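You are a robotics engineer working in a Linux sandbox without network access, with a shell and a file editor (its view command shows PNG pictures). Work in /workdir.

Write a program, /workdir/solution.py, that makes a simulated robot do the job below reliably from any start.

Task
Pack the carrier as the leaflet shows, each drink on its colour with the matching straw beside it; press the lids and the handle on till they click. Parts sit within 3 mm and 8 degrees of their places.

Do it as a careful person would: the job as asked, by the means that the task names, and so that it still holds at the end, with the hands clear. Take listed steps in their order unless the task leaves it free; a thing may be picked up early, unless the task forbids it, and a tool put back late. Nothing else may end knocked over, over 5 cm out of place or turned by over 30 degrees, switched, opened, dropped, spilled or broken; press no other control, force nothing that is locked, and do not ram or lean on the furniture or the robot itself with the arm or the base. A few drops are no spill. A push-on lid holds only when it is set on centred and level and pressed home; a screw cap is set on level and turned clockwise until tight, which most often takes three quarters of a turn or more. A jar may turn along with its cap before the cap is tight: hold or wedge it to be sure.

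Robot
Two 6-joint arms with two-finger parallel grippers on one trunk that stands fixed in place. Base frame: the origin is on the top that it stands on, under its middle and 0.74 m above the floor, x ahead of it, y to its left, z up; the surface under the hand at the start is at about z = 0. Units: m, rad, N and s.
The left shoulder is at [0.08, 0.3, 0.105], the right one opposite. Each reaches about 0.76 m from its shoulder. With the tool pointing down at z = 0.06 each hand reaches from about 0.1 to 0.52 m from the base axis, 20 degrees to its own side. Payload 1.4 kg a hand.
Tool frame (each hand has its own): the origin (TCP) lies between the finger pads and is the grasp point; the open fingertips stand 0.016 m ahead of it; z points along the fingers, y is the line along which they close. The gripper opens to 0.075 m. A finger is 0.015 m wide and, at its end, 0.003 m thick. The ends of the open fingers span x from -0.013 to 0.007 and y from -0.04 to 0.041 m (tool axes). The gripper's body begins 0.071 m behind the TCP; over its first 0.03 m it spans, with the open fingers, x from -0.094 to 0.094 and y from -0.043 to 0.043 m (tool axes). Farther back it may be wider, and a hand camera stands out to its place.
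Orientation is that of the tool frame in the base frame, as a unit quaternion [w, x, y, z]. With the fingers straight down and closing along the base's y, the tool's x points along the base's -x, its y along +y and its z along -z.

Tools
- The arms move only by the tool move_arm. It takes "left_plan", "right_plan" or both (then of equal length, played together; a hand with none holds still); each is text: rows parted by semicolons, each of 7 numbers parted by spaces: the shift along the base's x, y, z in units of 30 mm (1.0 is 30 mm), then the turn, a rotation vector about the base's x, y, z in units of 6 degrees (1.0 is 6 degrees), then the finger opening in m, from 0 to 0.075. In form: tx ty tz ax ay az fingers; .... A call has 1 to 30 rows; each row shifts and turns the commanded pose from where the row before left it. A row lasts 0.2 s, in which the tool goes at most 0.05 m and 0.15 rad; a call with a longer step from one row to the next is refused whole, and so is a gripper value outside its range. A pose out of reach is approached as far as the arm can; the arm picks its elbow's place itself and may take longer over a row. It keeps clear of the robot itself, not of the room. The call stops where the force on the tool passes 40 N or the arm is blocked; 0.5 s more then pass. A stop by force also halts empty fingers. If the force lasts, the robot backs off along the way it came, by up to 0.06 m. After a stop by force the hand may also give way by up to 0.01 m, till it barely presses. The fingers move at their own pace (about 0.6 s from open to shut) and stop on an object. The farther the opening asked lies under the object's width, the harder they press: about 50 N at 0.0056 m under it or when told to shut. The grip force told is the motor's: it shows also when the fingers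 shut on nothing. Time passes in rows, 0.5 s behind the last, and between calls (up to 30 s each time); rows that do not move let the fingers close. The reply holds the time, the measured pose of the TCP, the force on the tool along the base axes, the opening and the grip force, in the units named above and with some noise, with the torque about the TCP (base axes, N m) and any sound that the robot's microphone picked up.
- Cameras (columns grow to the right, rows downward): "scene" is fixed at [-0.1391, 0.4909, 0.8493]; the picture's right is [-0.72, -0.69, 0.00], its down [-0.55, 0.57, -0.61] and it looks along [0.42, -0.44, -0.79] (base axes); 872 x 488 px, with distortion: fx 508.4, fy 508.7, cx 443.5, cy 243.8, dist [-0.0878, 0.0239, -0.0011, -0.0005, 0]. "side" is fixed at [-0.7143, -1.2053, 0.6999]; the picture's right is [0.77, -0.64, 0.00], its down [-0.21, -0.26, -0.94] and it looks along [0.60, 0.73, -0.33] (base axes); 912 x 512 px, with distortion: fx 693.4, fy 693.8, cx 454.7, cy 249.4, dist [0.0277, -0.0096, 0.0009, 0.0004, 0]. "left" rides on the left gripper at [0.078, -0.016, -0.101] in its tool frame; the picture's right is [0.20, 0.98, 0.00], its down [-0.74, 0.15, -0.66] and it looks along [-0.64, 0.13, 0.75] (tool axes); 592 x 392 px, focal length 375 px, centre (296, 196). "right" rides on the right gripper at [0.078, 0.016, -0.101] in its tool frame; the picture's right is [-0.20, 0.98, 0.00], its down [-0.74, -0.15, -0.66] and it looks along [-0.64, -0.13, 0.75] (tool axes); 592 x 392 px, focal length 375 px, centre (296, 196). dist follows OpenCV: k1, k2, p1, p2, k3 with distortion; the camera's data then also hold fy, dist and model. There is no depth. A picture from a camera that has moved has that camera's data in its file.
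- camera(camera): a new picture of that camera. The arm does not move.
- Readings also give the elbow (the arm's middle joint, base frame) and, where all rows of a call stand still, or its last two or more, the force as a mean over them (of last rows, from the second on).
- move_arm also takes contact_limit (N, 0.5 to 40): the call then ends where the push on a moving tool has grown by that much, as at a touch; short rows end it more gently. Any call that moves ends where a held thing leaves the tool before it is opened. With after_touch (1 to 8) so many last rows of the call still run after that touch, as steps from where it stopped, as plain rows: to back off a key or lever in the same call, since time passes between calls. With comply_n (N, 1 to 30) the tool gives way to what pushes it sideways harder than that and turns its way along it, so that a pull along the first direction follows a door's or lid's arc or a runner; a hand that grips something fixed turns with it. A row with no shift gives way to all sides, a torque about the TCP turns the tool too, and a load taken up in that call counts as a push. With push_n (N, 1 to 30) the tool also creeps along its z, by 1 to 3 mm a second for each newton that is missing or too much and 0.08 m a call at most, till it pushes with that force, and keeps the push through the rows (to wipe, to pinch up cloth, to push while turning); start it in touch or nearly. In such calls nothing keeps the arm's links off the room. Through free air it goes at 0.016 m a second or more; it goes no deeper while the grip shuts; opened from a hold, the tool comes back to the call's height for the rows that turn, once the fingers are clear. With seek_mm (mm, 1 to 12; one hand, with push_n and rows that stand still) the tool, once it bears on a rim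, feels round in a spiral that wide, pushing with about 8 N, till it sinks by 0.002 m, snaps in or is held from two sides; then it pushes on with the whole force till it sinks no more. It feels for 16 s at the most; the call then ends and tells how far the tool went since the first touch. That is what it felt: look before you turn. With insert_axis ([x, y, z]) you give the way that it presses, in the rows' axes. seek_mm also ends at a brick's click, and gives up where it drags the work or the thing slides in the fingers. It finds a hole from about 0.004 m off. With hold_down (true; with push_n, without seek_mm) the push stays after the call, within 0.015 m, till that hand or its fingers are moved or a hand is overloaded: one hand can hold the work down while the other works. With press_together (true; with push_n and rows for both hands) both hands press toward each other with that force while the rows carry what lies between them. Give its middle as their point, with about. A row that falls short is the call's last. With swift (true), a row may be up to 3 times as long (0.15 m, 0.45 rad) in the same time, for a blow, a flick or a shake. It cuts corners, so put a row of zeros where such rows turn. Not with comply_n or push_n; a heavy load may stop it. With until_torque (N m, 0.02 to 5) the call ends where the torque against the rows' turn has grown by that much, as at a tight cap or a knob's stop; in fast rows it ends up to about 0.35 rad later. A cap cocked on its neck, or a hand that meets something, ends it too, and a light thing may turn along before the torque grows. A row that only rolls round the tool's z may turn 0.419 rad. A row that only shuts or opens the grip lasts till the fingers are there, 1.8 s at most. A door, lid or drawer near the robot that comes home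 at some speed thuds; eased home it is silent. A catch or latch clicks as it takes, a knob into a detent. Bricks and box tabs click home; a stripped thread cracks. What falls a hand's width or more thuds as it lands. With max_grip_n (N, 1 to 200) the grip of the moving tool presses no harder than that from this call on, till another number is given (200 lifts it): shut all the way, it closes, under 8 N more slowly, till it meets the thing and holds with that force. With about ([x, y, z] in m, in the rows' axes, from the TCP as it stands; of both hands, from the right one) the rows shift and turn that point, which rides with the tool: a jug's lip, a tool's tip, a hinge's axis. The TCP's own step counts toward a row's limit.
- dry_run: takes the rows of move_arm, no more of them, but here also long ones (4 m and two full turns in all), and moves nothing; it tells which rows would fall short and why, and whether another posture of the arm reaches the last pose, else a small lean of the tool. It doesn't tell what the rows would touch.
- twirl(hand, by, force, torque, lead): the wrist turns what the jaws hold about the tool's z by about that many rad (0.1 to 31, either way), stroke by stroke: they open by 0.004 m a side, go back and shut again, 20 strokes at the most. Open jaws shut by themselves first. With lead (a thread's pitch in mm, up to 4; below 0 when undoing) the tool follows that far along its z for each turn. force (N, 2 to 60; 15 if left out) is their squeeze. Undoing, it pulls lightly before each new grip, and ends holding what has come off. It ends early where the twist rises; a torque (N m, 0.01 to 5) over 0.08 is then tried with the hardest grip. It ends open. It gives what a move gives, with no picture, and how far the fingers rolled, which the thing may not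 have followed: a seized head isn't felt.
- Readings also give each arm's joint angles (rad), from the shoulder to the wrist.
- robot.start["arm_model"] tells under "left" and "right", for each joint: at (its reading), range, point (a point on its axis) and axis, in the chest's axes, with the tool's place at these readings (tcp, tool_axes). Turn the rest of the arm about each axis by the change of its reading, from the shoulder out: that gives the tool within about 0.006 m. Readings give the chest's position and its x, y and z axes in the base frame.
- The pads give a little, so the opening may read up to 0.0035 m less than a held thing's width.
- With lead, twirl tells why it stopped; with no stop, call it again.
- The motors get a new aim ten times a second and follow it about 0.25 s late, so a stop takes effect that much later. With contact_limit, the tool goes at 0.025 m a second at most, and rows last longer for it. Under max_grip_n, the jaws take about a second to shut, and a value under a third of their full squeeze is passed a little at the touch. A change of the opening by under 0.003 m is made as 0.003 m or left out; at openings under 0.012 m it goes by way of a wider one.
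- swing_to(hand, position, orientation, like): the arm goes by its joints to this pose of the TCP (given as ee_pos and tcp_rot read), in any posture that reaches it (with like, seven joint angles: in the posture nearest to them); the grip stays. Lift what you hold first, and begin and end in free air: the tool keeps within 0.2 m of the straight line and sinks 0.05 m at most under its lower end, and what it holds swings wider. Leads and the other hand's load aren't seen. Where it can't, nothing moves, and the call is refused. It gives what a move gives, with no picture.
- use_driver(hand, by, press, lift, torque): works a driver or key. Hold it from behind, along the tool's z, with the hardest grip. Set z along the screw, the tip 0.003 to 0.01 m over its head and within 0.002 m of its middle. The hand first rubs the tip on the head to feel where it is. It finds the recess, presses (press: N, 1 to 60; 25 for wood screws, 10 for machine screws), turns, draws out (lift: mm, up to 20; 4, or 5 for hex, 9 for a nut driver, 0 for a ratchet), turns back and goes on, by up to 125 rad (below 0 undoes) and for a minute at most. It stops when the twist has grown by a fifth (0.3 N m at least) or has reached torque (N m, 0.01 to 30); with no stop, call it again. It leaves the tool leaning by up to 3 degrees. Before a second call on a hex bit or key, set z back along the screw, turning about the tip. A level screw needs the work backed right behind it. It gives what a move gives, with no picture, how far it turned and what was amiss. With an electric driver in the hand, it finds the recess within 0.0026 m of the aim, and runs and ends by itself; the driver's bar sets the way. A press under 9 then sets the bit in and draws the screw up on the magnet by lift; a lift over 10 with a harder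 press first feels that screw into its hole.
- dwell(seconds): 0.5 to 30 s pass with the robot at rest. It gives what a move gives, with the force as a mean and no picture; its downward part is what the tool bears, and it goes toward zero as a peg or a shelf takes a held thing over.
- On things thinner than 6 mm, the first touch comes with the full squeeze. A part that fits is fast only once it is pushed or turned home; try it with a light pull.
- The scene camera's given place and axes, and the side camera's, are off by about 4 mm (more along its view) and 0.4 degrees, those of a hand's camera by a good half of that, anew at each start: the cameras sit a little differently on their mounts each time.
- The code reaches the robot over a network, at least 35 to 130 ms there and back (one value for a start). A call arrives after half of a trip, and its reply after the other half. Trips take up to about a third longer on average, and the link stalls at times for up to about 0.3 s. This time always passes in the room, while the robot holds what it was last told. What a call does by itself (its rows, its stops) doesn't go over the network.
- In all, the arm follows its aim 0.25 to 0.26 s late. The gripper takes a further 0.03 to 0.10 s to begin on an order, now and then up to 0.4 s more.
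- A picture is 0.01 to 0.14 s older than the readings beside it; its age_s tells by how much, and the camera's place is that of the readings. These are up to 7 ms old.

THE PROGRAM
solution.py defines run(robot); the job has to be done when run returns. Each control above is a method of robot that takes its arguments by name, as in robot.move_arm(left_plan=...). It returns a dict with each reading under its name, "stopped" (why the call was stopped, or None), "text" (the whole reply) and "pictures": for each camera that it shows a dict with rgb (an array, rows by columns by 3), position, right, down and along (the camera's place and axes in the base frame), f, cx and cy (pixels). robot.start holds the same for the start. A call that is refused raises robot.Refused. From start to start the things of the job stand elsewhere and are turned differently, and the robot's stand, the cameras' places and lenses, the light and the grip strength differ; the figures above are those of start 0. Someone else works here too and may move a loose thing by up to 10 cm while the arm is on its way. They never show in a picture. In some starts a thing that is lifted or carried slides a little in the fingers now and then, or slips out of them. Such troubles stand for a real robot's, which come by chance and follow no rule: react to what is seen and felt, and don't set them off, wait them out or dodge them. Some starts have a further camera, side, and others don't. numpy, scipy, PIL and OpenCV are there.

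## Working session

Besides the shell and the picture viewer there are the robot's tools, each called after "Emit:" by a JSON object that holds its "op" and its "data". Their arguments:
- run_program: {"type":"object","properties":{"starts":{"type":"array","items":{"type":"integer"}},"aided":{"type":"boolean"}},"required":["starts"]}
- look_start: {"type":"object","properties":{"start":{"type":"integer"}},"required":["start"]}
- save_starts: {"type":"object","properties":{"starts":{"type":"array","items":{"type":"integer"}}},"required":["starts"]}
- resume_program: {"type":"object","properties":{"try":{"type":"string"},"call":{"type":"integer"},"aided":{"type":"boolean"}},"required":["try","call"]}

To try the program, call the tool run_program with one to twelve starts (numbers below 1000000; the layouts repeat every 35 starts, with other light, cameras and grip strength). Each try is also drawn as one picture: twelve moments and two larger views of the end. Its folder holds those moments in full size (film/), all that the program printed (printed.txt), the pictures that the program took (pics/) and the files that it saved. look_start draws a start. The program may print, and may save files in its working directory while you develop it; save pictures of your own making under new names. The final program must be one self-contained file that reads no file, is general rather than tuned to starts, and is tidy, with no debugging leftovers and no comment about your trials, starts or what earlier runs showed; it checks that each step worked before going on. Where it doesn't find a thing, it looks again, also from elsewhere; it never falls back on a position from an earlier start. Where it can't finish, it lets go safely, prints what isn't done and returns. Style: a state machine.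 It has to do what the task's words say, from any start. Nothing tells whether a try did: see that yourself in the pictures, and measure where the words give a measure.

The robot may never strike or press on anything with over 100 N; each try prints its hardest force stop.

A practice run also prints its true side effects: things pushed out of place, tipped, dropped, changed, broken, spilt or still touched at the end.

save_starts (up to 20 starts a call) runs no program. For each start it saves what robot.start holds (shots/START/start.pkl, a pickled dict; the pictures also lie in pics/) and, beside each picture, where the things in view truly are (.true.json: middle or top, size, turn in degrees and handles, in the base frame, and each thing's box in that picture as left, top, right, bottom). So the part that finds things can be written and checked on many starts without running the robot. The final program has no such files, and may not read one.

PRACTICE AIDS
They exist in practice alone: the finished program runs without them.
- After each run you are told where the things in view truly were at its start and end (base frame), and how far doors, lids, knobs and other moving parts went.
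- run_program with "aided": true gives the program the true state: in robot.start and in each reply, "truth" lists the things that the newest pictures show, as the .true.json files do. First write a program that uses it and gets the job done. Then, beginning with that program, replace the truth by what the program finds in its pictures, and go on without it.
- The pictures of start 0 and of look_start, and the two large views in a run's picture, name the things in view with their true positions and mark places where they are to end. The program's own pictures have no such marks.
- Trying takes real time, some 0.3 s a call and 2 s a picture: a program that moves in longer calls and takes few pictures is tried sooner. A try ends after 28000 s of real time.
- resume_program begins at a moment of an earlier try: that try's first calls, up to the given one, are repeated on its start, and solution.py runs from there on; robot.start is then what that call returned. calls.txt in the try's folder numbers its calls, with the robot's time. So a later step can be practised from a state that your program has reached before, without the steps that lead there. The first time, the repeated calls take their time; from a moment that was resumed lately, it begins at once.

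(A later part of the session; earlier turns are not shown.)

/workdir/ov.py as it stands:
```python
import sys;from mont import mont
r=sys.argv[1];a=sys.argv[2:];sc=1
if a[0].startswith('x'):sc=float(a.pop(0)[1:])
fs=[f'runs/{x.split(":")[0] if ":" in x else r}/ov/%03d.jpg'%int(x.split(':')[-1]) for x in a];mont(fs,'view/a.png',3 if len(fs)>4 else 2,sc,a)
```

```bash
cd /workdir && cat src/p6_plan* src/p7_pilot*
```

```text
# ---------------------------------------------------------------- planning

LEAFLET_FOOT, LEAFLET_LEAN, BACK_WALL = 0.515, 30 * DEG, 0.70
TALLEST = 0.16
JOINT_WEIGHTS = np.array([0.35, 0.35, 0.35, 0.2, 0.2, 0.12])
BACK_OFF, JAW_ROOM = 0.06, 0.02
PARKED = {"left": np.array([55, -20, 95, 45, 0, 0]) * DEG, "right": np.array([-55, -20, 95, 45, 0, 0]) * DEG}


def room_gap(points):
    """Distance from the leaflet, which leans behind the work, and from the wall."""
    x, z = points[..., 0], points[..., 2]
    return np.minimum((LEAFLET_FOOT - x) * np.cos(LEAFLET_LEAN) + z * np.sin(LEAFLET_LEAN), BACK_WALL - x)


def spheres(centres, radii):
    """Points on the skin of spheres."""
    ways = unit(BALL.skin[::3])
    return (centres[:, None] + np.reshape(radii, (-1, 1, 1)) * ways).reshape(-1, 3)


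class Space:
    """What one arm has to keep clear of, as things stand; an arm that is ignored counts as parked. On its ways it also keeps over `floor`."""

    def __init__(self, belief, arm, opening, held=None, ignore=(), floor=0.0):
        self.belief, self.arm, self.floor = belief, arm, floor
        self.base = belief.base(arm)
        self.limits = arm.limits + belief.part(arm, OFFSET)
        self.bodies = hand_bodies(arm.side, opening)
        self.held = None if held is None else inverse(belief.where(arm)) @ belief.where(held)
        self.max_tilt = held.kind.max_tilt if held else np.pi
        if held:
            self.bodies += [(solid, self.held) for solid in held.kind.solids]
        corners = [apply(local, solid.corners[::len(solid.corners) // 30 + 1]) for solid, local in self.bodies]
        self.corners = np.vstack(corners)
        self.table = np.repeat([0.02 if solid in PALMS[arm.side] else TRAY * MM for solid, _ in self.bodies], [len(part) for part in corners])
        large = [spheres(np.linspace((0, 0, 0), (0, 0, 0.6), 25), 0.04), spheres(np.linspace(arm.base - 0.08 * UP, arm.base + 0.04 * UP, 4), 0.055)]
        small = [apply(where, solid.skin) for solid, where in belief.empty_stands]
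        for thing in belief.known():
            if thing is not held and thing.parent is not arm:
                solids = thing.kind.stand * thing.in_stand if thing in ignore else thing.solids
                small += [apply(belief.where(thing), solid.skin) for solid in solids]
        for other in belief.arms:
            if other is not arm:
                q = PARKED[other.side] if other in ignore else belief.joints(other)
                large.append(spheres(apply(belief.base(other), link_spheres(q)), LINK_RADII + 0.02))
                large += [apply(belief.base(other) @ forward(q)[0] @ where, solid.skin + 0.02 * unit(solid.skin - solid.middle))
                          for solid, where in hand_bodies(other.side, other.opening)]
        small, large = np.vstack([np.zeros((1, 3)), *small]), np.vstack(large)
        points = np.vstack([small[thinned(small, 7 * MM)], large[thinned(large, 20 * MM)]])
        self.obstacles = cKDTree(points[points[:, 2] > 0.012])

    def joints(self, tools):
        return backward(inverse(self.base) @ tools)

    def tools(self, q):
        return self.base @ forward(q)[0]

    def play(self, q):
        """Distance from the nearest joint limit; negative out of reach."""
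        return np.nan_to_num(np.minimum(q - self.limits[0], self.limits[1] - q).min(-1), nan=-1.0)

    def height(self, q):
        """The height of the lowest point of the hand and its load."""
        return apply(self.tools(q), self.corners)[..., 2].min(-1)

    def clearance(self, q, far=0.025):
        """Distance from the nearest obstacle, up to `far`, for a list of postures."""
        if len(q) > 200:
            return np.concatenate([self.clearance(q[k:k + 200], far) for k in range(0, len(q), 200)])
        tools, links = self.tools(q), apply(self.base, link_spheres(q))[:, 7:]
        gaps = self.obstacles.query(links, distance_upper_bound=LINK_RADII.max() + far)[0]
        result = (np.minimum(np.minimum(gaps, room_gap(links)), links[..., 2]) - LINK_RADII[7:]).min(1, initial=far)
        corners = apply(tools, self.corners)
        result = np.minimum(result, np.minimum(corners[..., 2] - self.table, room_gap(corners)).min(1))
        for solid, local in self.bodies:
            where = tools @ local
            middles = cKDTree(apply(where, solid.middle[None])[:, 0])
            pairs = middles.sparse_distance_matrix(self.obstacles, solid.radius + far, output_type="ndarray")
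            rows = pairs["i"]
            points = np.einsum("ni,nij->nj", self.obstacles.data[pairs["j"]] - where[rows, :3, 3], where[rows, :3, :3])
            near = (np.abs(points - solid.middle) < np.ptp(solid.corners, axis=0) / 2 + far).all(1)
            np.minimum.at(result, rows[near], solid.gap(points[near]))
        return result

    def effort(self, tools, least=2.5 * MM):
        """The cost of passing through poses (..., stage, 4, 4); infinite where one is out of reach or too tight."""
        q = self.joints(tools)
        play = self.play(q).min(-1)
        usable = play > 0.05
        gap = np.full(play.shape, -1.0)
        if usable.any():
            gap[usable] = self.clearance(q[usable].reshape(-1, 6), 0.016).reshape(usable.sum(), -1).min(1)
        strain = np.nan_to_num(0.3 * q[..., 0, 4] ** 2 + 0.08 * q[..., 0, 5] ** 2 + 2 * (0.9 - q[..., 2].min(-1)).clip(0) ** 2)
        return np.where(gap > least, 3 * (1 - gap / 0.016).clip(0) ** 2 + 2 * (1 - play / 0.2).clip(0) ** 2 + strain, np.inf)

    def levelled(self, q):
        """The postures, changed where need be so that the held part isn't tilted too far."""
        if self.held is None:
            return q
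        parts = self.tools(q) @ self.held
        excess = (np.arccos(parts[:, 2, 2].clip(-1, 1)) - 0.6 * self.max_tilt).clip(0)
        parts[:, :3, :3] = pose(turn=unit(np.cross(parts[:, :3, 2], UP)) * excess[:, None])[:, :3, :3] @ parts[:, :3, :3]
        return self.joints(parts @ inverse(self.held))

    def route(self, start, goal):
        """Via points from one posture to another, with as wide a margin as can be found; None if there is no way."""
        if self.play(goal) < 0 or self.clearance(goal[None])[0] < 0:
            return None
        for margin, rounds in ((0.022, 4), (0.014, 5), (0.008, 8)):
            via = Road(self, np.array([start, goal]), margin).search(rounds)
            if via is not None:
                return via
        return None

    def viewpoints(self, targets, weights, distances, shuns=None):
        """Postures from which the camera sees much of the weighted target points, best first."""
        count, weights = 12000, weights / weights.sum()
        aims = targets[RANDOM.choice(len(targets), count, p=weights)]
        height, bearing = RANDOM.uniform(20 * DEG, 88 * DEG, count), RANDOM.uniform(0, 2 * np.pi, count)
        along = -np.c_[np.cos(height) * np.cos(bearing), np.cos(height) * np.sin(bearing), np.sin(height)]
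        right = unit(np.cross(along, RANDOM.normal(size=(count, 3))))
        cameras = frame(right, np.cross(along, right), along, aims - along * RANDOM.uniform(*distances, (count, 1))) @ about(X_AXIS, -12 * DEG)
        q = self.joints(cameras @ inverse(self.arm.mount))
        usable = np.nonzero((self.play(q) > 0.1) & (np.abs(q[:, 4]) < 1.0) & (np.abs(q[:, 0]) < 1.7))[0]
        usable = usable[self.height(q[usable]) > self.floor + 0.02][:600]
        if not len(usable):
            return []
        usable = usable[self.clearance(q[usable]) > 0.024]
        q, cameras = q[usable], cameras[usable]
        seen = apply(inverse(cameras), targets)
        across, down = np.moveaxis(seen[..., :2] / seen[..., 2:].clip(0.01), -1, 0)
        framed = (np.abs(across) < 0.7) & (down > -0.45) & ((down < -0.17) | (np.abs(across) < 0.2) & (down < 0.3))
        framed &= norm(seen, axis=2) < 1.3 * distances[1]
        worth = 1 / (1 + norm((q - self.belief.joints(self.arm)) * JOINT_WEIGHTS, axis=1))
        if shuns is not None:
            worth *= 0.3 + norm(np.cross(unit(targets.mean(0) - cameras[:, :3, 3]), shuns), axis=1) ** 2
        best = np.argsort(-(framed @ weights) * worth)[:25]
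        bodies = self.belief.bodies([self.arm])
        shown = np.array([(framed[k] & ~hidden(targets + 0.02 * unit(cameras[k, :3, 3] - targets), bodies, 0.0, eye=cameras[k, :3, 3])) @ weights
                          for k in best])
        return [(shown[k] * worth[best[k]], q[best[k]]) for k in np.argsort(-shown * worth[best]) if shown[k] > 0]


def joint_distance(a, b):
    return norm((a - b) * JOINT_WEIGHTS, axis=-1)


class Road:
    """The search for a way between two postures: a tree grows from each end, mostly upward, until the two can be joined.
    The margin shrinks near an end that is itself tighter."""

    def __init__(self, space, ends, margin):
        self.space, self.ends, self.margin = space, ends, margin
        self.end_tools, self.end_gaps, self.end_heights = space.tools(ends), space.clearance(ends), space.height(ends)
        self.least_upright = -1.0
        if space.held is not None:
            tilt = np.arccos((self.end_tools @ space.held)[:, 2, 2].clip(-1, 1)).max()
            self.least_upright = np.cos(min(np.pi, max(space.max_tilt, tilt + 3 * DEG)))

    def free(self, q):
        tools = self.space.tools(q)
        away = norm(tools[:, None, :3, 3] - self.end_tools[:, :3, 3], axis=2) + 0.05 * norm(q[:, None] - self.ends, axis=2)
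        needed = np.minimum(self.margin, (self.end_gaps - 2 * MM + 5 * self.margin * away).min(1))
        upright = self.space.held is None or (tools @ self.space.held)[:, 2, 2] >= self.least_upright
        high = self.space.height(q) >= np.minimum(self.space.floor, (self.end_heights - 3 * MM + 0.4 * away).min(1))
        return upright & high & (self.space.clearance(q, self.margin) >= needed)

    def open(self, starts, stops):
        """Which straight ways are free; checked ever more finely while they still seem so."""
        result, pieces = np.ones(len(starts), bool), joint_distance(starts, stops) / 0.009
        for count in 2 ** np.arange(1, 9):
            rows = np.nonzero(result & (pieces > count / 2))[0]
            if len(rows):
                q = starts[rows, None] + (np.arange(1, count, 2) / count)[:, None] * (stops - starts)[rows, None]
                result[rows] = self.free(q.reshape(-1, 6)).reshape(len(rows), -1).all(1)
        return result

    def grow(self, paths, aim):
        """Adds paths that go one step farther than those there are."""
        parents = [paths[k] for k in RANDOM.integers(len(paths), size=150) * (RANDOM.random(150) < 0.8)]
        tips = np.array([path[-1] for path in parents])
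        size, lift, share = RANDOM.random((3, len(tips), 1))
        q = tips + size * (RANDOM.normal(size=tips.shape) * 0.03 / JOINT_WEIGHTS - 0.6 * lift * np.eye(6)[1] + share ** 3 * (aim - tips))
        q = self.space.levelled(q)
        rows = np.nonzero(self.space.play(q) > min(0.04, self.space.play(self.ends).min()))[0]
        rows = rows[self.free(q[rows])][:40] if len(rows) else rows
        paths += [np.vstack([parents[k], q[k]]) for k in rows[self.open(tips[rows], q[rows])]]

    def search(self, rounds):
        trees, tried = [[end[None]] for end in self.ends], np.zeros((1, 1), bool)
        for _ in range(rounds):
            out, back = (np.array([path[-1] for path in paths]) for paths in trees)
            costs = [np.array([(joint_distance(path[1:], path[:-1]) + 0.02).sum() for path in paths]) for paths in trees]
            totals = np.add.outer(*costs) + joint_distance(out[:, None], back)
            tried = np.pad(tried, [(0, len(out) - tried.shape[0]), (0, len(back) - tried.shape[1])])
            order = np.argsort(totals, axis=None)
            order = order[~tried.flat[order]]
            order = order[np.unique((np.linspace(0, 1, 120) ** 2 * (len(order) - 1)).astype(int))] if len(order) else order
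            for first in range(0, len(order), 15):
                a, b = np.unravel_index(order[first:first + 15], totals.shape)
                tried[a, b] = True
                for k in np.nonzero(self.open(out[a], back[b]))[0]:
                    return self.shortened(np.vstack([trees[0][a[k]], trees[1][b[k]][::-1]]))
            for paths, aim in zip(trees, self.ends[::-1]):
                self.grow(paths, aim)
        return None

    def shortened(self, path):
        """The via points that can't be left out."""
        via, here = [], 0
        while here < len(path) - 1:
            ahead = path[here + 2:]
            here += 1 + np.nonzero(np.r_[True, self.open(np.broadcast_to(path[here], ahead.shape), ahead)])[0][-1]
            via.append(path[here])
        return np.array(via)


def holds(kind):
    """All ways to hold a part: (tool pose in the part, grip, cost)."""
    result = []
    for grip, sign, angle in itertools.product(kind.grips, (1,) if kind.round else (1, -1), np.arange(-180, 180, 7.5) * DEG):
        y = sign * grip.axis
        z = -UP if abs(y[2]) < 0.5 else X_AXIS
        tool = frame(np.cross(y, z), y, z, np.multiply(grip.point, MM)) @ about(Y_AXIS, -angle)
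        gap = min(solid.gap(apply(inverse(tool @ where), kind.skin)).min() for solid, where in hand_bodies("left", jaw_room(grip)))
        if gap > 0.5 * MM and tool[2, 2] < 0.2:
            lean = np.arccos(-tool[2, 2])
            result.append((tool, grip, grip.cost + (lean / kind.easy_lean) ** 2 * (2 if tool[2, 0] > 0 else 1)))
    return result


def jaw_room(grip):
    """The opening with which the fingers go round a part."""
    return min(OPEN, grip.width * MM + JAW_ROOM)


def spins(kind):
    return about(UP, np.arange(0, 360, 15 if kind.round else 180) * DEG)


def lift_height(thing):
    return 0.02 + (thing.kind.depth if thing.kind.stand or isinstance(thing.parent, Thing) else 0.005)


def pick_stages(tools, lift):
    """The poses that a hand passes through to take a part at the tool poses given."""
    return np.stack([tools, tools @ pose(-BACK_OFF * UP), tools @ pose(-BACK_OFF / 2 * UP), pose(lift * UP) @ tools], -3)


@dataclass
class Plan:
    """Who takes a part, how (the tool's pose in the part's frame) and where to."""
    arm: Arm
    hold: np.ndarray
    grip: Grip
    goal: Seat


def free_spots(belief, thing):
    """Poses in which a part could stand on a tray, among the places that other parts have left."""
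    places = np.array([other.home.local[:3, 3] for other in belief.things if other.home and not other.kind.stand]).reshape(-1, 3)
    first, second = np.nonzero(np.triu(norm(places[:, None] - places, axis=2) < 0.14))
    places = (places[first] + places[second]) / 2
    if not len(places):
        return np.zeros((0, 4, 4))
    turns = about(UP, np.arange(0, 180, 180 if thing.kind.round else 15) * DEG)
    spots = (pose(places[thinned(places, 0.02)])[:, None] @ turns).reshape(-1, 4, 4)
    on_tray = cKDTree(places[:, :2]).query(apply(spots, thing.kind.foot)[..., :2])[0].max(1) < 0.034
    others = Space(belief, belief.arms[0], OPEN, ignore=[thing, *belief.arms]).obstacles
    return spots[on_tray & (others.query(apply(spots, thing.kind.skin))[0].min(1) > 0.02)]


def best_plan(belief, thing, seat, whim=0.0):
    """The best way to bring a part to its seat, or to a spot from which a better grip can; None if there is none.
    `whim` varies the choice."""
    kind = thing.kind
    choices = [(arm, *hold) for arm in belief.arms for hold in holds(kind)]
    tools, dislike = (np.array([choice[column] for choice in choices]) for column in (1, 3))
    dislike = dislike + whim * RANDOM.random(len(choices))

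    def efforts(poses, wanted, lift, room):
        result = np.full((len(choices), len(poses)), np.inf)
        for arm, grip in itertools.product(belief.arms, kind.grips):
            rows = wanted & [choice[0] is arm and choice[2] is grip for choice in choices]
            if rows.any():
                space = Space(belief, arm, min(OPEN, grip.width * MM + room), ignore=[thing, *belief.arms])
                result[rows] = space.effort(pick_stages(poses @ tools[rows, None], lift))
        return result

    everyone = np.ones(len(choices), bool)
    turns = spins(kind) if kind.round else np.eye(4)[None]
    picks = efforts(belief.where(thing) @ turns, everyone, lift_height(thing), JAW_ROOM)
    takes = dislike + picks.min(1)
    puts = efforts(belief.where(seat) @ spins(kind), everyone, kind.depth + 0.015, JAW_ROOM / 2).min(1)
    totals, goals = (takes + puts)[:, None], [seat]
    detour, pardon = (30, 0) if kind.stand else (1.5, 0.7)     # a part that needs a stand is set down only if it must be
    spots = free_spots(belief, thing) if totals.min() > detour + 1 and thing.parent is None else []
    if len(spots):
        relays = efforts((spots[:, None] @ spins(kind)).reshape(-1, 4, 4), np.isfinite(takes) | np.isfinite(puts), lift_height(thing), JAW_ROOM)
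        relays = relays.reshape(len(choices), len(spots), -1).min(2)
        totals = np.c_[totals, detour + (takes - pardon * dislike)[:, None] + relays + ((dislike + puts)[:, None] + relays).min(0)]
        goals += [Seat(None, spot, FLAT_DEPTH) for spot in spots]
    if not np.isfinite(totals).any():
        return None
    row, column = np.unravel_index(totals.argmin(), totals.shape)
    return Plan(choices[row][0], turns[picks[row].argmin()] @ tools[row], choices[row][2], goals[column])


# ---------------------------------------------------------------- moving by the belief

FAST, LADEN, SLOW = 0.16, 0.11, 0.04
LANDING_NOISE = np.array([2.0, 2.5, 3.0, 3.0, 2.5, 2.5]) / 1000
SMALLEST_STEP = np.array([4, 4, 8, 6, 4, 4]) / 1000
JOINT_SETS = np.array(list(itertools.product((0, 1), repeat=6)))[1:]


def best_joint_steps(rates, error):
    """The joint steps that leave the least error, given that a joint can't step finely and lands roughly."""
    designs = rates * JOINT_SETS[:, None]
    steps = np.linalg.solve(designs.swapaxes(1, 2) @ designs + np.eye(6) / 0.03 ** 2, (error @ designs)[..., None])[..., 0]
    steps = np.sign(steps) * np.maximum(np.abs(steps), SMALLEST_STEP) * JOINT_SETS
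    costs = ((steps @ rates.T - error) ** 2).sum(1) + JOINT_SETS @ (norm(rates, axis=0) * LANDING_NOISE) ** 2
    return steps[costs.argmin()]


class Pilot:
    """Moves the arms to true poses, as far as the belief knows them."""

    def __init__(self, belief):
        self.belief = belief
        self.floor = TALLEST      # ways are kept over this height

    def load(self, arm):
        return next((thing for thing in self.belief.things if thing.parent is arm), None)

    def space(self, arm):
        return Space(self.belief, arm, arm.opening, self.load(arm), floor=self.floor)

    def travel(self, arm, goal):
        """Goes to a posture round all obstacles. False if there is no way."""
        route = self.space(arm).route(self.belief.joints(arm), goal)
        for posture in [] if route is None else route:
            arm.follow([self.belief.readings(arm, posture)], LADEN if self.load(arm) else FAST)
        return route is not None

    def slide(self, arm, tool, speed=SLOW):
        """Moves the tool in a straight line to a pose, or as far as it reaches."""
        start = self.belief.where(arm)
        tools = start @ step(np.linspace(0, 1, 7)[1:, None] * twist_of(inverse(start) @ tool))
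        path = backward(inverse(self.belief.base(arm)) @ tools)
        path = path[np.isfinite(path).all(1)]
        if len(path):
            arm.follow(self.belief.readings(arm, path), speed)

    def ease(self, arm, shift):
        """Shifts the tool by so much, or as far as the room round it doesn't get tighter."""
        space = self.space(arm)
        q = space.joints(pose(np.linspace(0, 1, 25)[:, None] * shift) @ self.belief.where(arm))
        q = q[np.logical_and.accumulate(np.isfinite(q).all(1))]
        if len(q):
            gaps = space.clearance(q)
            self.slide(arm, space.tools(q[np.logical_and.accumulate(gaps >= min(gaps[0] - 3 * MM, 2 * MM))][-1]))

    def levers(self, arm, point):
        """How each joint shifts a point of the tool and turns the tool, in the table's axes."""
        at = apply(self.belief.where(arm), np.array([point]))[0]
        return adjoint(pose(-at)) @ self.belief.rates(arm)[:, self.belief.slots[arm][OFFSET]]

    def dip(self, arm, point, depth):
        """Lowers a point of the tool by the shoulder alone. The other joints stay stuck, so it doesn't wander sideways."""
        arm.follow([arm.q - depth / self.levers(arm, point)[2, 1] * np.eye(6)[1]], SLOW / 2)

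    def before_dip(self, arm, tool, point, depth):
        """The pose from which a dip of that depth ends at the tool pose given."""
        at, lever = pose(apply(tool, np.array([point]))[0]), self.levers(arm, point)[:, 1]
        return at @ step(depth * lever / lever[2]) @ inverse(at) @ tool

    def error(self, arm, tool, point):
        """The shift of a point of the tool and the turn, in the table's axes, that lead to a pose."""
        now = self.belief.where(arm)
        return np.r_[((tool - now) @ [*point, 1])[:3], twist_of(tool @ inverse(now))[3:]]

    def settle(self, arm, tool, point, scale, tries=8):
        """Creeps until the error, multiplied by the matrix `scale`, is under one. Returns what is left of it."""
        for attempt in range(tries + 1):
            error = scale @ self.error(arm, tool, point)
            if norm(error) < 1 + 0.06 * attempt or attempt == tries:
                return norm(error)
            arm.creep(best_joint_steps(scale @ self.levers(arm, point), error))

    def strain(self, arm, point, force):
        """How far the joints' aims have to lead for a point of the tool to bear on something with a force (N, table's axes)."""
        return force @ self.levers(arm, point)[:3] / STIFFNESS

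    def park(self, arm):
        return np.abs(self.belief.joints(arm) - PARKED[arm.side]).max() < 0.15 or self.travel(arm, PARKED[arm.side])

    def inspect(self, arms, targets, distances, weights=None, shuns=None):
        """Has the best placed of the arms look at the target points. Returns that arm and its picture, or None."""
        weights = np.ones(len(targets)) if weights is None else weights
        choices = [(share, arm, q) for arm in arms for share, q in self.space(arm).viewpoints(targets, weights, distances, shuns)[:3]]
        for _, arm, q in sorted(choices, key=lambda choice: -choice[0]):
            if self.travel(arm, q):
                return arm, self.belief.look(arm)
        return None
```

```bash
cd /workdir && cat src/p8_job*; cat tail.py
```

```text
# ---------------------------------------------------------------- the job

State = Enum("State", "RAISE SURVEY CHOOSE APPROACH GRASP LIFT CARRY ALIGN INSERT PRESS WITHDRAW RELEASE CHECK RECOVER LET_GO INSPECT FINISH DONE")
TABLE_GRID = np.array([(x, y, z) for x in np.arange(0.1, 0.52, 0.04) for y in np.arange(-0.6, 0.75, 0.04) for z in (0.0, 0.09)])
LID_SEAT = 78.5 * MM
HOVER = 0.014                       # over a seat's rim at the end of a carry
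MOST_STRAIN, LEAST_PRESS = 0.26, 17    # rad that a joint's aim may lead; N under which nothing clicks
MOST_SETBACKS, MOST_LOOKS = 10, 40      # for one task; for one part that isn't found


@dataclass(eq=False)
class Task:
    """One seat to fill: the step of the leaflet and the parts that would do."""
    name: str
    step: int
    parts: list
    seat: Seat
    clicked: Thing = None
    setbacks: int = 0

    def __post_init__(self):
        for part in self.parts:
            part.seats.append(self.seat)


def leaflet():
    """All parts, and the tasks that the leaflet sets."""
    carrier = Thing("carrier", CARRIER)
    drinks = {colour: Thing(f"{colour} drink", drink(colour)) for colour in COLOURS}
    lids = [Thing(f"lid {k + 1}", LID) for k in range(len(COLOURS))]

    def into_carrier(step_number, thing, place):
        return Task(thing.name, step_number, [thing], Seat(carrier, pose(np.array([*place, FLOOR]) * MM), thing.kind.depth))

    tasks = [into_carrier(2, drinks[colour], WELLS[colour]) for colour in COLOURS]
    tasks += [Task(f"lid of the {colour} drink", 3, lids, Seat(drinks[colour], pose(LID_SEAT * UP), LID.depth)) for colour in COLOURS]
    tasks += [into_carrier(4, Thing("bottle", BOTTLE), (107, 0)), into_carrier(4, Thing("ice pack", PACK), (0, 0))]
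    tasks += [into_carrier(5, Thing(f"{colour} straw", straw(colour)), SOCKETS[colour]) for colour in COLOURS]
    tasks += [into_carrier(6, Thing("handle", HANDLE), (0, 0))]
    return [carrier] + list(dict.fromkeys(part for task in tasks for part in task.parts)), tasks


def tolerance(shift_mm, turn_deg):
    """The matrix that scales an error so that it is one at these sizes."""
    return np.sqrt(inverse(spread(shift_mm, turn_deg)))


class Job:
    """The state machine. Each state is a method that returns the next state."""

    def __init__(self, robot):
        self.arms = [Arm(robot, side) for side in JOINT_SIGN]
        things, self.tasks = leaflet()
        self.belief = Belief(self.arms, things)
        self.pilot = Pilot(self.belief)
        self.carrier = self.belief.carrier
        self.times_seen = np.zeros(len(TABLE_GRID))
        self.task = self.part = self.plan = self.arm = self.goal = None
        self.spin = np.eye(4)               # how the part is turned in its seat
        self.lift = 0.0
        self.entries = self.troubles = 0    # with the present grip
        self.stray_setbacks = self.inspections = 0

    def run(self, state=State.RAISE):
        while state is not State.DONE:
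            try:
                state = getattr(self, f"on_{state.name.lower()}")()
            except Blocked as trouble:
                state = self.setback(trouble)
        for task in self.tasks:
            if not self.done(task):
                print(f"not done: {task.name}")

    # ---- helpers

    def setback(self, why, then=State.RECOVER):
        print(f"{self.task.name if self.task else 'looking round'}: {why}")
        self.troubles += 1
        if self.task:
            self.task.setbacks += 1
        else:
            self.stray_setbacks += 1
        return then if max(self.troubles, self.stray_setbacks) < 2 * MOST_SETBACKS else State.DONE

    def sits(self, part, seat):
        sideways, up, tilt = self.belief.offset(part, seat)
        return sideways < 5 * MM and up < max(5 * MM, 0.4 * seat.depth) and tilt < 8 * DEG

    def done(self, task):
        return any(part.parent is task.seat.host and not part.missing and self.sits(part, task.seat)
                   and (task.clicked is part or not part.kind.press) for part in task.parts)

    def spare_parts(self, task):
        """The parts that a task could be done with now."""
        host = task.seat.host
        ready = host.local is not None and not host.missing and (host is self.carrier or host.parent is self.carrier)
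        return [part for part in task.parts if ready and part.local is not None and not part.missing and part.parent in (None, host)]

    def holding(self):
        return self.part is not None and self.part.parent is self.arm and self.arm.gripped > 0

    def clicked(self):
        if self.part.kind.press and self.goal is self.task.seat and "snap" in self.arm.heard:
            self.task.clicked = self.part
        return self.task.clicked is self.part

    def entered(self):
        """Whether the part in the hand has gone down into its goal."""
        sideways, up, tilt = self.belief.offset(self.part, self.goal)
        upright = self.belief.where(self.part)[2, 2] > np.cos(6 * DEG)
        return up < max(3.6 * MM, 0.3 * self.goal.depth) and (self.goal.host is None or sideways < 4 * MM and tilt < 5 * DEG and upright)

    def other_arm(self):
        return next(arm for arm in self.arms if arm is not self.arm)

    def grasp_pose(self, back=0.0):
        return self.belief.where(self.part) @ self.plan.hold @ pose(-back * UP)

    def in_hand(self):
        return inverse(self.belief.where(self.arm)) @ self.belief.where(self.part)

    def seat_pose(self, height):
        """The tool's pose with the part that high over its goal."""
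        return pose(height * UP) @ self.belief.where(self.goal) @ self.spin @ inverse(self.in_hand())

    def entry_pose(self):
        """The tool's pose just over the goal's rim, from which a dip takes the part in squarely."""
        return self.pilot.before_dip(self.arm, self.seat_pose(self.goal.depth - 2 * MM), self.in_hand()[:3, 3], 7 * MM)

    def look_at(self, parts):
        """Looks at parts from a new place."""
        targets = np.vstack([apply(self.belief.where(part), part.kind.skin[RANDOM.integers(len(part.kind.skin), size=30)]) for part in parts])
        self.pilot.inspect(self.arms, targets, (0.17, 0.32))

    def interest(self, wanted):
        """How much a look at each point of the table's grid is worth."""
        def near(things, radius):
            places = np.array([self.belief.where(thing)[:3, 3] for thing in things]).reshape(-1, 1, 3)
            return np.exp(-0.5 * (norm((TABLE_GRID - places)[..., :2], axis=2) / radius) ** 2).max(0, initial=0)

        if self.carrier.local is None:
            return np.exp(-np.abs(TABLE_GRID - [0.35, 0.1, 0]).sum(1) / 0.1) * 0.3 ** self.times_seen
        loose = [thing for thing in self.belief.known() if thing.parent is None and thing is not self.carrier]
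        missing = [thing for thing in wanted if thing.missing]
        worth = 0.01 + any(thing.local is None for thing in wanted) * (0.15 + near(loose, 0.07))
        worth += 3 * near(missing, 0.06) + 0.3 * near(missing, 0.2)
        worth += 3 * near([thing for thing in wanted if thing.local is not None and not thing.missing], 0.03)
        return worth * 0.3 ** self.times_seen

    # ---- states

    def on_raise(self):
        for arm in self.arms:
            arm.follow([arm.q - 0.5 * np.eye(6)[1]], LADEN)
            arm.set_jaws(OPEN)
        return State.SURVEY

    def on_survey(self):
        """Looks round until every part has been seen twice, and the carrier by both hands."""
        idle = [arm for arm in self.arms if self.pilot.load(arm) is None]
        blind = [arm for arm in idle if not self.belief.carrier_views[arm]]
        for thing in self.belief.things:
            thing.vain_looks = thing.vain_looks + 1 if not thing.found or thing is self.carrier and blind else 0
        wanted = [thing for thing in self.belief.things if 0 < thing.vain_looks <= MOST_LOOKS]
        self.pilot.floor = TALLEST if wanted else 0.0
        if not wanted:
            self.times_seen[:] = 0
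            return State.CHOOSE
        if blind and self.carrier in wanted and self.carrier.local is not None and not self.carrier.missing:
            seen = self.pilot.inspect(blind, apply(self.belief.where(self.carrier), CARRIER.rims["rim"][0][::8]), (0.2, 0.32))
        else:
            seen = self.pilot.inspect(idle, TABLE_GRID, (0.24, 0.38), self.interest(wanted))
        if seen:
            self.times_seen += self.belief.sees(*seen, TABLE_GRID)
        return State.SURVEY

    def on_choose(self):
        """Picks the next seat of the leaflet's current step, and the best way to fill it."""
        if self.holding():
            return State.CARRY
        self.task = self.part = None
        waiting = [task for task in self.tasks if task.setbacks < MOST_SETBACKS and self.spare_parts(task) and not self.done(task)]
        if not waiting:
            return State.INSPECT
        self.task = min(waiting, key=lambda task: (task.step, task.setbacks // 3, -self.belief.where(task.seat)[0, 3]))
        self.part = min(self.spare_parts(self.task), key=lambda part: self.belief.offset(part, self.task.seat)[0])
        self.plan = best_plan(self.belief, self.part, self.task.seat, whim=0.5 * max(0, self.task.setbacks - 1))
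        self.troubles = 0
        if self.plan is None:
            return self.setback("no grip reaches both the part and its seat", State.SURVEY)
        self.arm, self.goal = self.plan.arm, self.plan.goal
        self.belief.heed = [self.carrier, self.part, self.task.seat.host]
        return State.APPROACH

    def on_approach(self):
        """Brings the open fingers round the part, looking again at each stage."""
        arm, part = self.arm, self.part
        planned, first_look = self.belief.where(part), self.belief.looks + 1
        self.pilot.park(self.other_arm())
        arm.set_jaws(jaw_room(self.plan.grip))
        if not self.pilot.travel(arm, self.pilot.space(arm).joints(self.grasp_pose(BACK_OFF))):
            return self.setback("no way to the part", State.SURVEY)
        for back in (0.03, 0.0):
            self.belief.look(arm)
            part.missing |= back == 0 and part.seen_at < first_look
            if part.missing or norm(apply(self.belief.where(part) - planned, part.kind.skin), axis=1).max() > 0.02:
                return self.setback("the part isn't where it was")
            self.pilot.slide(arm, self.grasp_pose(back))
        return State.GRASP

    def on_grasp(self):
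        arm, part, grip = self.arm, self.part, self.plan.grip
        self.belief.look(arm)
        if norm(self.pilot.error(arm, self.grasp_pose(), np.zeros(3))[:3]) > 0.018:
            return self.setback("the part isn't between the fingers")
        axes = np.kron(np.eye(2), self.grasp_pose()[:3, :3].T)
        self.pilot.settle(arm, self.grasp_pose(), np.zeros(3), tolerance((1.8, 1.0, 1.8), (1.2, 3, 1.2)) @ axes)
        arm.set_jaws(0, part.kind.squeeze)
        if abs(arm.opening / MM - grip.width) > 6:
            part.missing = True
            return self.setback(f"the fingers closed to {arm.opening / MM:.0f} mm")
        resting = part.parent is self.goal.host and part.kind.press and self.sits(part, self.goal)
        self.spin = about(UP, np.pi * (self.belief.where(part)[:3, 0] @ self.belief.where(self.goal)[:3, 0] < 0))
        if part.kind.round:
            self.spin = about(UP, twist_of(inverse(self.belief.where(self.goal)) @ self.belief.where(part))[5])
        self.lift = lift_height(part)
        self.belief.leave_stand(part)
        self.belief.take(part, arm, grip)
        arm.gripped, arm.heard, self.task.clicked, self.entries, self.troubles = arm.opening, "", None, 0, 0
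        return State.PRESS if resting else State.LIFT

    def on_lift(self):
        self.pilot.slide(self.arm, pose(self.lift * UP) @ self.belief.where(self.arm))
        self.belief.look(self.arm)
        return State.CARRY

    def on_carry(self):
        """Takes the part to just over its goal, turned the way that leaves the hand most room."""
        if self.troubles >= 3 or self.carrier.missing:
            self.goal = self.part.home
        self.pilot.park(self.other_arm())
        space = Space(self.belief, self.arm, self.arm.opening + JAW_ROOM / 2, ignore=[self.part])
        turns, height = spins(self.part.kind), self.goal.depth + HOVER
        costs = space.effort(pick_stages(self.belief.where(self.goal) @ turns @ inverse(self.in_hand()), height), least=0.0)
        for k in np.argsort(costs)[:4]:
            self.spin = turns[k]
            if np.isfinite(costs[k]) and self.pilot.travel(self.arm, space.joints(self.seat_pose(height))):
                self.entries = 0
                return State.ALIGN
        return self.setback("no way to the seat")

    def on_align(self):
        """Measures the part against its goal, with the other hand's camera too if need be, and centres it over the rim."""
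        arm, part, goal = self.arm, self.part, self.goal
        self.belief.look(arm)
        sideways, _, tilt = self.belief.offset(part, goal)
        if self.carrier.missing or goal.host and goal.host.missing or sideways > 0.02 or tilt > 12 * DEG:
            return self.setback("the part isn't over its seat")
        self.pilot.slide(arm, self.entry_pose())
        self.belief.look(arm)
        if goal.host and norm(self.belief.doubt(part, goal.host)[:2]) > 0.9 * MM or self.entries > 0:
            targets = apply(self.belief.where(part), part.kind.foot)
            self.pilot.inspect([self.other_arm()], targets, (0.15, 0.3), shuns=unit(targets.mean(0) - self.belief.camera(arm)[:3, 3]))
            self.pilot.park(self.other_arm())
        dither = pose(RANDOM.normal(size=3) * [1, 1, 0] * 0.8 * MM * (self.entries > 1))
        scale = tolerance((0.8, 0.8, 2.5), (1.5, 1.5, 10 if part.kind.round else 0.8))
        self.entries += 1
        left_over = self.pilot.settle(arm, dither @ self.entry_pose(), self.in_hand()[:3, 3], scale, tries=12)
        return State.INSERT if left_over < 1.5 + 0.5 * self.entries else State.WITHDRAW

    def on_insert(self):
        arm, part, goal = self.arm, self.part, self.goal
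        self.pilot.dip(arm, self.in_hand()[:3, 3], self.belief.offset(part, goal)[1] - max(goal.depth - 14 * MM, -2 * MM))
        if goal.depth > 0.01 and self.belief.offset(part, goal)[1] < goal.depth - 4 * MM:
            self.pilot.slide(arm, self.seat_pose(-3 * MM), SLOW / 2)
        self.belief.look(arm)
        if not self.entered():
            return State.WITHDRAW
        return State.PRESS if part.kind.press and goal is self.task.seat else State.RELEASE

    def on_press(self):
        """Presses ever harder until the click. A hand that leans too far for that lets go, and a better grip is taken."""
        arm, force = self.arm, self.part.kind.press
        start, strain = arm.aim.copy(), self.pilot.strain(arm, self.in_hand()[:3, 3], -UP)
        most = min(force, MOST_STRAIN / np.abs(strain).max())
        steps_left = 2
        for level in np.linspace(0.25, 1, 7) * most if most > LEAST_PRESS else []:
            arm.send(np.linspace(arm.aim, start + level * strain, 4)[1:])
            steps_left -= self.clicked()
            if not steps_left:
                break
        arm.relax()
        if self.clicked():
            return State.RELEASE
        self.belief.look(arm)
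        return State.RELEASE if self.entered() and (most < 0.75 * force or self.entries > 1) else State.WITHDRAW

    def on_withdraw(self):
        """Lifts a part off the rim for another try; a drink that it has tilted drops back."""
        goal = self.goal
        self.pilot.slide(self.arm, pose((goal.depth + HOVER - self.belief.offset(self.part, goal)[1]) * UP) @ self.belief.where(self.arm))
        if goal.host and goal.host.seats:
            self.belief.give(goal.host, goal.host.seats[0])
        return State.ALIGN if self.entries < 4 else self.setback("the part doesn't go in")

    def on_release(self):
        arm = self.arm
        self.belief.give(self.part, self.goal)
        arm.set_jaws(arm.opening + JAW_ROOM * (0.6 if self.goal.host else 1), self.part.kind.squeeze)
        self.pilot.slide(arm, self.belief.where(arm) @ pose(-BACK_OFF * UP))
        return State.CHECK

    def on_check(self):
        """Sees that the part is where it was left."""
        first_look = self.belief.looks + 1
        self.belief.look(self.arm)
        for _ in range(2):
            if self.part.seen_at < first_look:
                self.look_at([self.part])
        if self.done(self.task):
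            return State.SURVEY
        if self.goal is not self.task.seat or self.sits(self.part, self.goal) and not self.part.missing:
            return self.setback("set down, to be gripped anew", State.SURVEY)
        return self.setback("the part doesn't sit in its place", State.SURVEY)

    def on_recover(self):
        """Gets the hand clear after trouble."""
        if self.part is None:
            return State.SURVEY
        arm = self.arm
        arm.relax()
        if self.holding() and self.clicked():
            return State.RELEASE
        if self.holding() and self.troubles >= 6:
            return State.LET_GO
        if self.holding():
            self.pilot.ease(arm, max(0.01, self.goal.depth + HOVER - self.belief.offset(self.part, self.goal)[1]) * UP)
            return State.SURVEY
        if self.part.parent is arm:
            self.belief.lose(self.part)
        arm.set_jaws(max(jaw_room(self.plan.grip), arm.opening + JAW_ROOM / 2))
        self.pilot.ease(arm, -BACK_OFF * self.belief.where(arm)[:3, 2])
        return State.SURVEY

    def on_let_go(self):
        """Lowers a part that can't be brought anywhere as far as it goes, and leaves it there."""
        if self.troubles < 8:
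            self.pilot.ease(self.arm, -0.2 * UP)
        self.arm.set_jaws(jaw_room(self.plan.grip))
        return State.RECOVER

    def on_inspect(self):
        """Looks the packed carrier over once more."""
        self.belief.heed, first_look = self.belief.things, self.belief.looks + 1
        done = [task for task in self.tasks if self.done(task)]
        self.inspections += 1
        for _ in range(4):
            unseen = [thing for thing in self.belief.things if thing.parent is not None and thing.seen_at < first_look]
            if unseen:
                self.look_at(unseen)
        return State.FINISH if self.inspections > 2 or all(self.done(task) for task in done) else State.SURVEY

    def on_finish(self):
        for arm in self.arms:
            self.pilot.park(arm)
        return State.DONE


def run(robot):
    Job(robot).run()
import os,sys,traceback,types
STOP_STEP=99;MAX_REC=4;RESUME=None;HOOK=lambda *a:0
class Spy:
    def __init__(s,robot):
        s.r=robot;s.Refused=robot.Refused;s.start=robot.start;s.n=0;s.truth=[];s.t=0;s.calls=[];s.F=0
    def __getattr__(s,k):
        f=getattr(s.r,k)
        def g(**kw):
            s.n+=1;r=f(**kw)
            if 'time' in r:s.t=r['time']
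            if r.get('pictures'):s.truth=r.get('truth') or [];s.pic=r['pictures']
            if k!='camera':
                s.F=np.array(r[(kw.get('hand') or next(x for x in kw if x.endswith('_plan'))[:-5])+'_wrist_force'])
                ex=[l for l in r['text'].split('\n') if l.strip() and 'stops so far' not in l and not l.split(':')[0].replace('left_','').replace('right_','') in('time','ee_pos','tcp_rot','wrist_force','mean force','wrist_torque','opening','gripper_force','joint angles','elbow','head pan, tilt','chest position','chest axes') and 'joints allow' not in l]
                if ex or r['stopped']:LOG('   TEXT',r['stopped'],ex)
            return r
        return g
_lf=None
def LOG(*a):
    global _lf
    if _lf is None:_lf=open('log.txt','w')
    _lf.write(' '.join(str(x) for x in a)+'\n');_lf.flush()
class Pk(pickle.Pickler):
    def persistent_id(s,o):
        if isinstance(o,Spy):return 'robot'
        if isinstance(o,Kind):return 'kind:'+o.name+':'+str(o.solids[0].colour)
        if isinstance(o,type) and o.__name__ in OWN:return 'cls:'+o.__name__
OWN=('Job','Task','Thing','Arm','Belief','Pilot','Plan','Grip','Solid','Seat')
def save(job,name,**kw):
    with open(name,'wb') as f:Pk(f).dump(dict(job=job,**kw))
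def load(name,robot=None):
    K={'kind:'+t.kind.name+':'+str(t.kind.solids[0].colour):t.kind for t in leaflet()[0]}
    class U(pickle.Unpickler):
        def persistent_load(s,p):return robot if p=='robot' else globals()[p[4:]] if p.startswith('cls:') else K[p]
    return U(open(name,'rb')).load()
Pk.reducer_override=lambda s,o:(_new,(type(o),),o.__dict__) if type(o).__name__ in OWN and not isinstance(o,type) else NotImplemented
import copyreg;_new=copyreg.__newobj__
def run(robot):
    spy=Spy(robot);os.makedirs('ov',exist_ok=True);os.makedirs('st',exist_ok=True);state=State.RAISE
    if RESUME:
        LOG('resume')
        d=load(RESUME,spy);job=d['job'];state=State[d['state']];spy.n=d['n']
    else: job=Job(spy)
    b=job.belief;_look=Belief.look;trace_absorb(LOG)
    def rel(t,h):
        x,y=nearest(b,t,spy.truth),nearest(b,h,spy.truth)
        return None if x[0] is None or y[0] is None else (x[1]-y[1])*1000
    def look(s,arm):
        t0=time.process_time();_shoot=arm.shoot
        def shoot():
            p=_shoot();del arm.shoot;save(job,'st/look%03d.pkl'%(s.looks+1),side=arm.side,pic={k:v for k,v in p.items()},truth=spy.truth,n=spy.n);return p
        arm.shoot=shoot;v=_look(s,arm);cv2.imwrite('ov/%03d.jpg'%s.looks,overlay(s,arm,v),[1,92]);o=''
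        if job.part is not None and job.part.local is not None:
            x,e=nearest(b,job.part,spy.truth);o='part %s seen %d'%(job.part.name,job.part.seen_at==s.looks)
            if x:o+=' true %s tilt %s yaw %s err-vs-host %s'%(np.array(x['centre'])*1000,x['tilt'],x['yaw'],rel(job.part,job.task.seat.host))
            if job.part.parent is not None:
                L=inverse(b.where(job.goal))@b.where(job.part);o+=' | off %s tilt %.1f doubt %s'%(L[:3,3]*1000,b.offset(job.part,job.goal)[2]/DEG,b.doubt(job.part,job.goal.host)[:3]*1000)
        LOG('  look',s.looks,arm.side,'%.1fs'%(time.process_time()-t0),o,'missing',[t.name for t in s.known() if t.missing],'unknown',sum(t.local is None for t in s.things));return v
    Belief.look=look
    _settle=Pilot.settle
    def settle(s,arm,tool,point,scale,*a,**k):
        n=spy.n;e0=s.error(arm,tool,point);r=_settle(s,arm,tool,point,scale,*a,**k);e=s.error(arm,tool,point)
        LOG('  settle %d steps'%(spy.n-n),e0[:3]*1000,e0[3:]/DEG,'->',e[:3]*1000,e[3:]/DEG,'%.1f'%r);return r
    Pilot.settle=settle
    _send=Arm.send
    def send(a,aims,**k):
        q0=a.q.copy()
        try:_send(a,aims,**k)
        finally:
            spy.calls.append(dict(n=spy.n,side=a.side,q0=q0,q=a.q.copy(),aim=a.aim.copy(),rows=len(aims),F=spy.F,op=a.opening,state=cur[0]))
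            if cur[0] in('PRESS','INSERT','LIFT','RELEASE','WITHDRAW'):LOG('   send',len(aims),'tcp',b.where(a)[:3,3]*1000,'lag',(a.aim-a.q)*1000,'F',spy.F,'op %.1f'%(a.opening*1000))
    Arm.send=send;cur=['']
    def wrap(st):
        f=getattr(Job,'on_'+st.name.lower())
        def g(s):
            cur[0]=st.name;save(job,'st/%04d_%s.pkl'%(spy.n,st.name),state=st.name,n=spy.n);HOOK(s,st,spy)
            LOG(st.name,'call',spy.n,'t %.0f'%spy.t,(s.task.name+' '+s.arm.side+' lean %.0f grip %s %s op %.1f'%(np.degrees(np.arctan2(-s.plan.hold[2,0],-s.plan.hold[2,2])),s.plan.grip.point,'' if s.goal is s.task.seat else 'SPOT',s.arm.opening*1000)) if s.task and s.plan else '')
            if st is State.APPROACH and s.task.step>STOP_STEP:return State.DONE
            return f(s)
        setattr(Job,'on_'+st.name.lower(),g)
    for st in State:
        if st is not State.DONE:wrap(st)
    _sb=Job.setback
    def sb(s,why,*a):LOG('SETBACK',why);return _sb(s,why,*a)
    Job.setback=sb
    _r=Job.on_recover;cnt=[0]
    def rec(s):
        cnt[0]+=1
        return State.DONE if cnt[0]>MAX_REC else _r(s)
    Job.on_recover=rec
    try:job.run(state)
    except Exception:LOG(traceback.format_exc());print(traceback.format_exc()[-600:])
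    pickle.dump(spy.calls,open('calls.pkl','wb'));print('done',sum(job.done(t) for t in job.tasks),'calls',spy.n,'looks',b.looks)
```

```bash
cd /workdir && python ov.py 014_start29 164 165 167 168 170 172 && grep -n "look 16[0-9]\|look 17\|SETBACK\|^[A-Z]* call" runs/014_start29/log.txt | tail -60 | cut -c1-220
```

```text
1442:SURVEY call 594 t 980 handle left lean 38 grip (0, 0, 134)  op 48.2
1455:  look 173 left 0.9s part handle seen 0 true [331.  47.  79.] tilt 0 yaw -141.0 err-vs-host [-0.7 -0.1  0.4] | off [ 0.1 -0.2 -0. ] tilt 0.1 doubt [0.4 0.5 0.3] missing ['handle'] unknown 0
1456:SURVEY call 596 t 982 handle left lean 38 grip (0, 0, 134)  op 48.2
1465:  look 174 left 0.8s part handle seen 0 true [331.  47.  79.] tilt 0 yaw -141.0 err-vs-host [-0.7 -0.   0.4] | off [ 0.1 -0.2 -0. ] tilt 0.1 doubt [0.4 0.5 0.3] missing ['handle'] unknown 0
1466:SURVEY call 598 t 987 handle left lean 38 grip (0, 0, 134)  op 48.2
1476:  look 175 left 0.7s part handle seen 0 true [331.  47.  79.] tilt 0 yaw -141.0 err-vs-host [-0.7 -0.   0.4] | off [ 0.1 -0.2 -0. ] tilt 0.1 doubt [0.4 0.5 0.3] missing ['handle'] unknown 0
1477:SURVEY call 600 t 990 handle left lean 38 grip (0, 0, 134)  op 48.2
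1486:  look 176 left 0.7s part handle seen 0 true [331.  47.  79.] tilt 0 yaw -141.0 err-vs-host [-0.7 -0.   0.4] | off [ 0.2 -0.2 -0. ] tilt 0.1 doubt [0.4 0.5 0.3] missing ['handle'] unknown 0
1487:SURVEY call 602 t 993 handle left lean 38 grip (0, 0, 134)  op 48.2
1491:  look 177 left 0.4s part handle seen 0 true [331.  47.  79.] tilt 0 yaw -141.0 err-vs-host [-0.6 -0.   0.4] | off [ 0.2 -0.2 -0. ] tilt 0.1 doubt [0.4 0.5 0.3] missing ['handle'] unknown 0
1492:SURVEY call 604 t 997 handle left lean 38 grip (0, 0, 134)  op 48.2
1497:  look 178 left 0.4s part handle seen 1 true [331.  47.  79.] tilt 0 yaw -141.0 err-vs-host [-0.6 -0.1  0.4] | off [ 0.2 -0.2 -0. ] tilt 0.1 doubt [0.4 0.4 0.3] missing [] unknown 0
1498:SURVEY call 606 t 1002 handle left lean 38 grip (0, 0, 134)  op 48.2
1499:CHOOSE call 606 t 1002 handle left lean 38 grip (0, 0, 134)  op 48.2
1500:APPROACH call 606 t 1002 handle left lean 22 grip (0, -25, 134)  op 48.2
1507:  look 179 left 0.5s part handle seen 0 true [331.  47.  79.] tilt 0 yaw -141.0 err-vs-host [-0.6 -0.1  0.4] | off [ 0.2 -0.2 -0. ] tilt 0.1 doubt [0.4 0.4 0.3] missing ['handle'] unknown 0
1508:SETBACK the part isn't where it was
1509:RECOVER call 609 t 1010 handle left lean 22 grip (0, -25, 134)  op 38.2
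1510:SURVEY call 612 t 1016 handle left lean 22 grip (0, -25, 134)  op 48.2
1520:SURVEY call 614 t 1022 handle left lean 22 grip (0, -25, 134)  op 48.2
1529:SURVEY call 616 t 1024 handle left lean 22 grip (0, -25, 134)  op 48.2
1544:SURVEY call 618 t 1028 handle left lean 22 grip (0, -25, 134)  op 48.2
1545:CHOOSE call 618 t 1028 handle left lean 22 grip (0, -25, 134)  op 48.2
1546:APPROACH call 618 t 1028 handle left lean 22 grip (0, -25, 134)  op 48.2
1554:SETBACK the part isn't where it was
1555:RECOVER call 621 t 1034 handle left lean 22 grip (0, -25, 134)  op 38.2
1556:SURVEY call 624 t 1040 handle left lean 22 grip (0, -25, 134)  op 48.2
1570:SURVEY call 626 t 1045 handle left lean 22 grip (0, -25, 134)  op 48.2
1571:CHOOSE call 626 t 1045 handle left lean 22 grip (0, -25, 134)  op 48.2
1572:APPROACH call 626 t 1045 handle left lean 22 grip (0, 25, 134)  op 48.2
1585:SETBACK the part isn't where it was
1586:RECOVER call 630 t 1054 handle left lean 22 grip (0, 25, 134)  op 38.2
1587:SURVEY call 633 t 1060 handle left lean 22 grip (0, 25, 134)  op 48.2
1598:SURVEY call 635 t 1065 handle left lean 22 grip (0, 25, 134)  op 48.2
1608:SURVEY call 637 t 1067 handle left lean 22 grip (0, 25, 134)  op 48.2
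1618:SURVEY call 639 t 1070 handle left lean 22 grip (0, 25, 134)  op 48.2
1624:SURVEY call 641 t 1074 handle left lean 22 grip (0, 25, 134)  op 48.2
1631:SURVEY call 643 t 1076 handle left lean 22 grip (0, 25, 134)  op 48.2
1642:SURVEY call 645 t 1080 handle left lean 22 grip (0, 25, 134)  op 48.2
1644:SURVEY call 647 t 1083 handle left lean 22 grip (0, 25, 134)  op 48.2
1651:SURVEY call 649 t 1086 handle left lean 22 grip (0, 25, 134)  op 48.2
1652:CHOOSE call 649 t 1086 handle left lean 22 grip (0, 25, 134)  op 48.2
1653:APPROACH call 649 t 1086 handle left lean 22 grip (0, 0, 134)  op 48.2
1663:SETBACK the part isn't where it was
1664:RECOVER call 652 t 1094 handle left lean 22 grip (0, 0, 134)  op 38.2
1665:SURVEY call 655 t 1099 handle left lean 22 grip (0, 0, 134)  op 48.2
1676:SURVEY call 657 t 1104 handle left lean 22 grip (0, 0, 134)  op 48.2
1685:SURVEY call 659 t 1107 handle left lean 22 grip (0, 0, 134)  op 48.2
1696:SURVEY call 661 t 1110 handle left lean 22 grip (0, 0, 134)  op 48.2
1711:SURVEY call 663 t 1114 handle left lean 22 grip (0, 0, 134)  op 48.2
1719:SURVEY call 665 t 1118 handle left lean 22 grip (0, 0, 134)  op 48.2
1720:CHOOSE call 665 t 1118 handle left lean 22 grip (0, 0, 134)  op 48.2
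1721:APPROACH call 665 t 1118 handle left lean 22 grip (0, -25, 134)  op 48.2
1729:SETBACK the part isn't where it was
1730:RECOVER call 668 t 1125 handle left lean 22 grip (0, -25, 134)  op 38.2
1731:SURVEY call 671 t 1130 handle left lean 22 grip (0, -25, 134)  op 48.2
1741:SURVEY call 673 t 1135 handle left lean 22 grip (0, -25, 134)  op 48.2
1742:CHOOSE call 673 t 1135 handle left lean 22 grip (0, -25, 134)  op 48.2
1743:INSPECT call 673 t 1135 
1773:FINISH call 677 t 1143 
```

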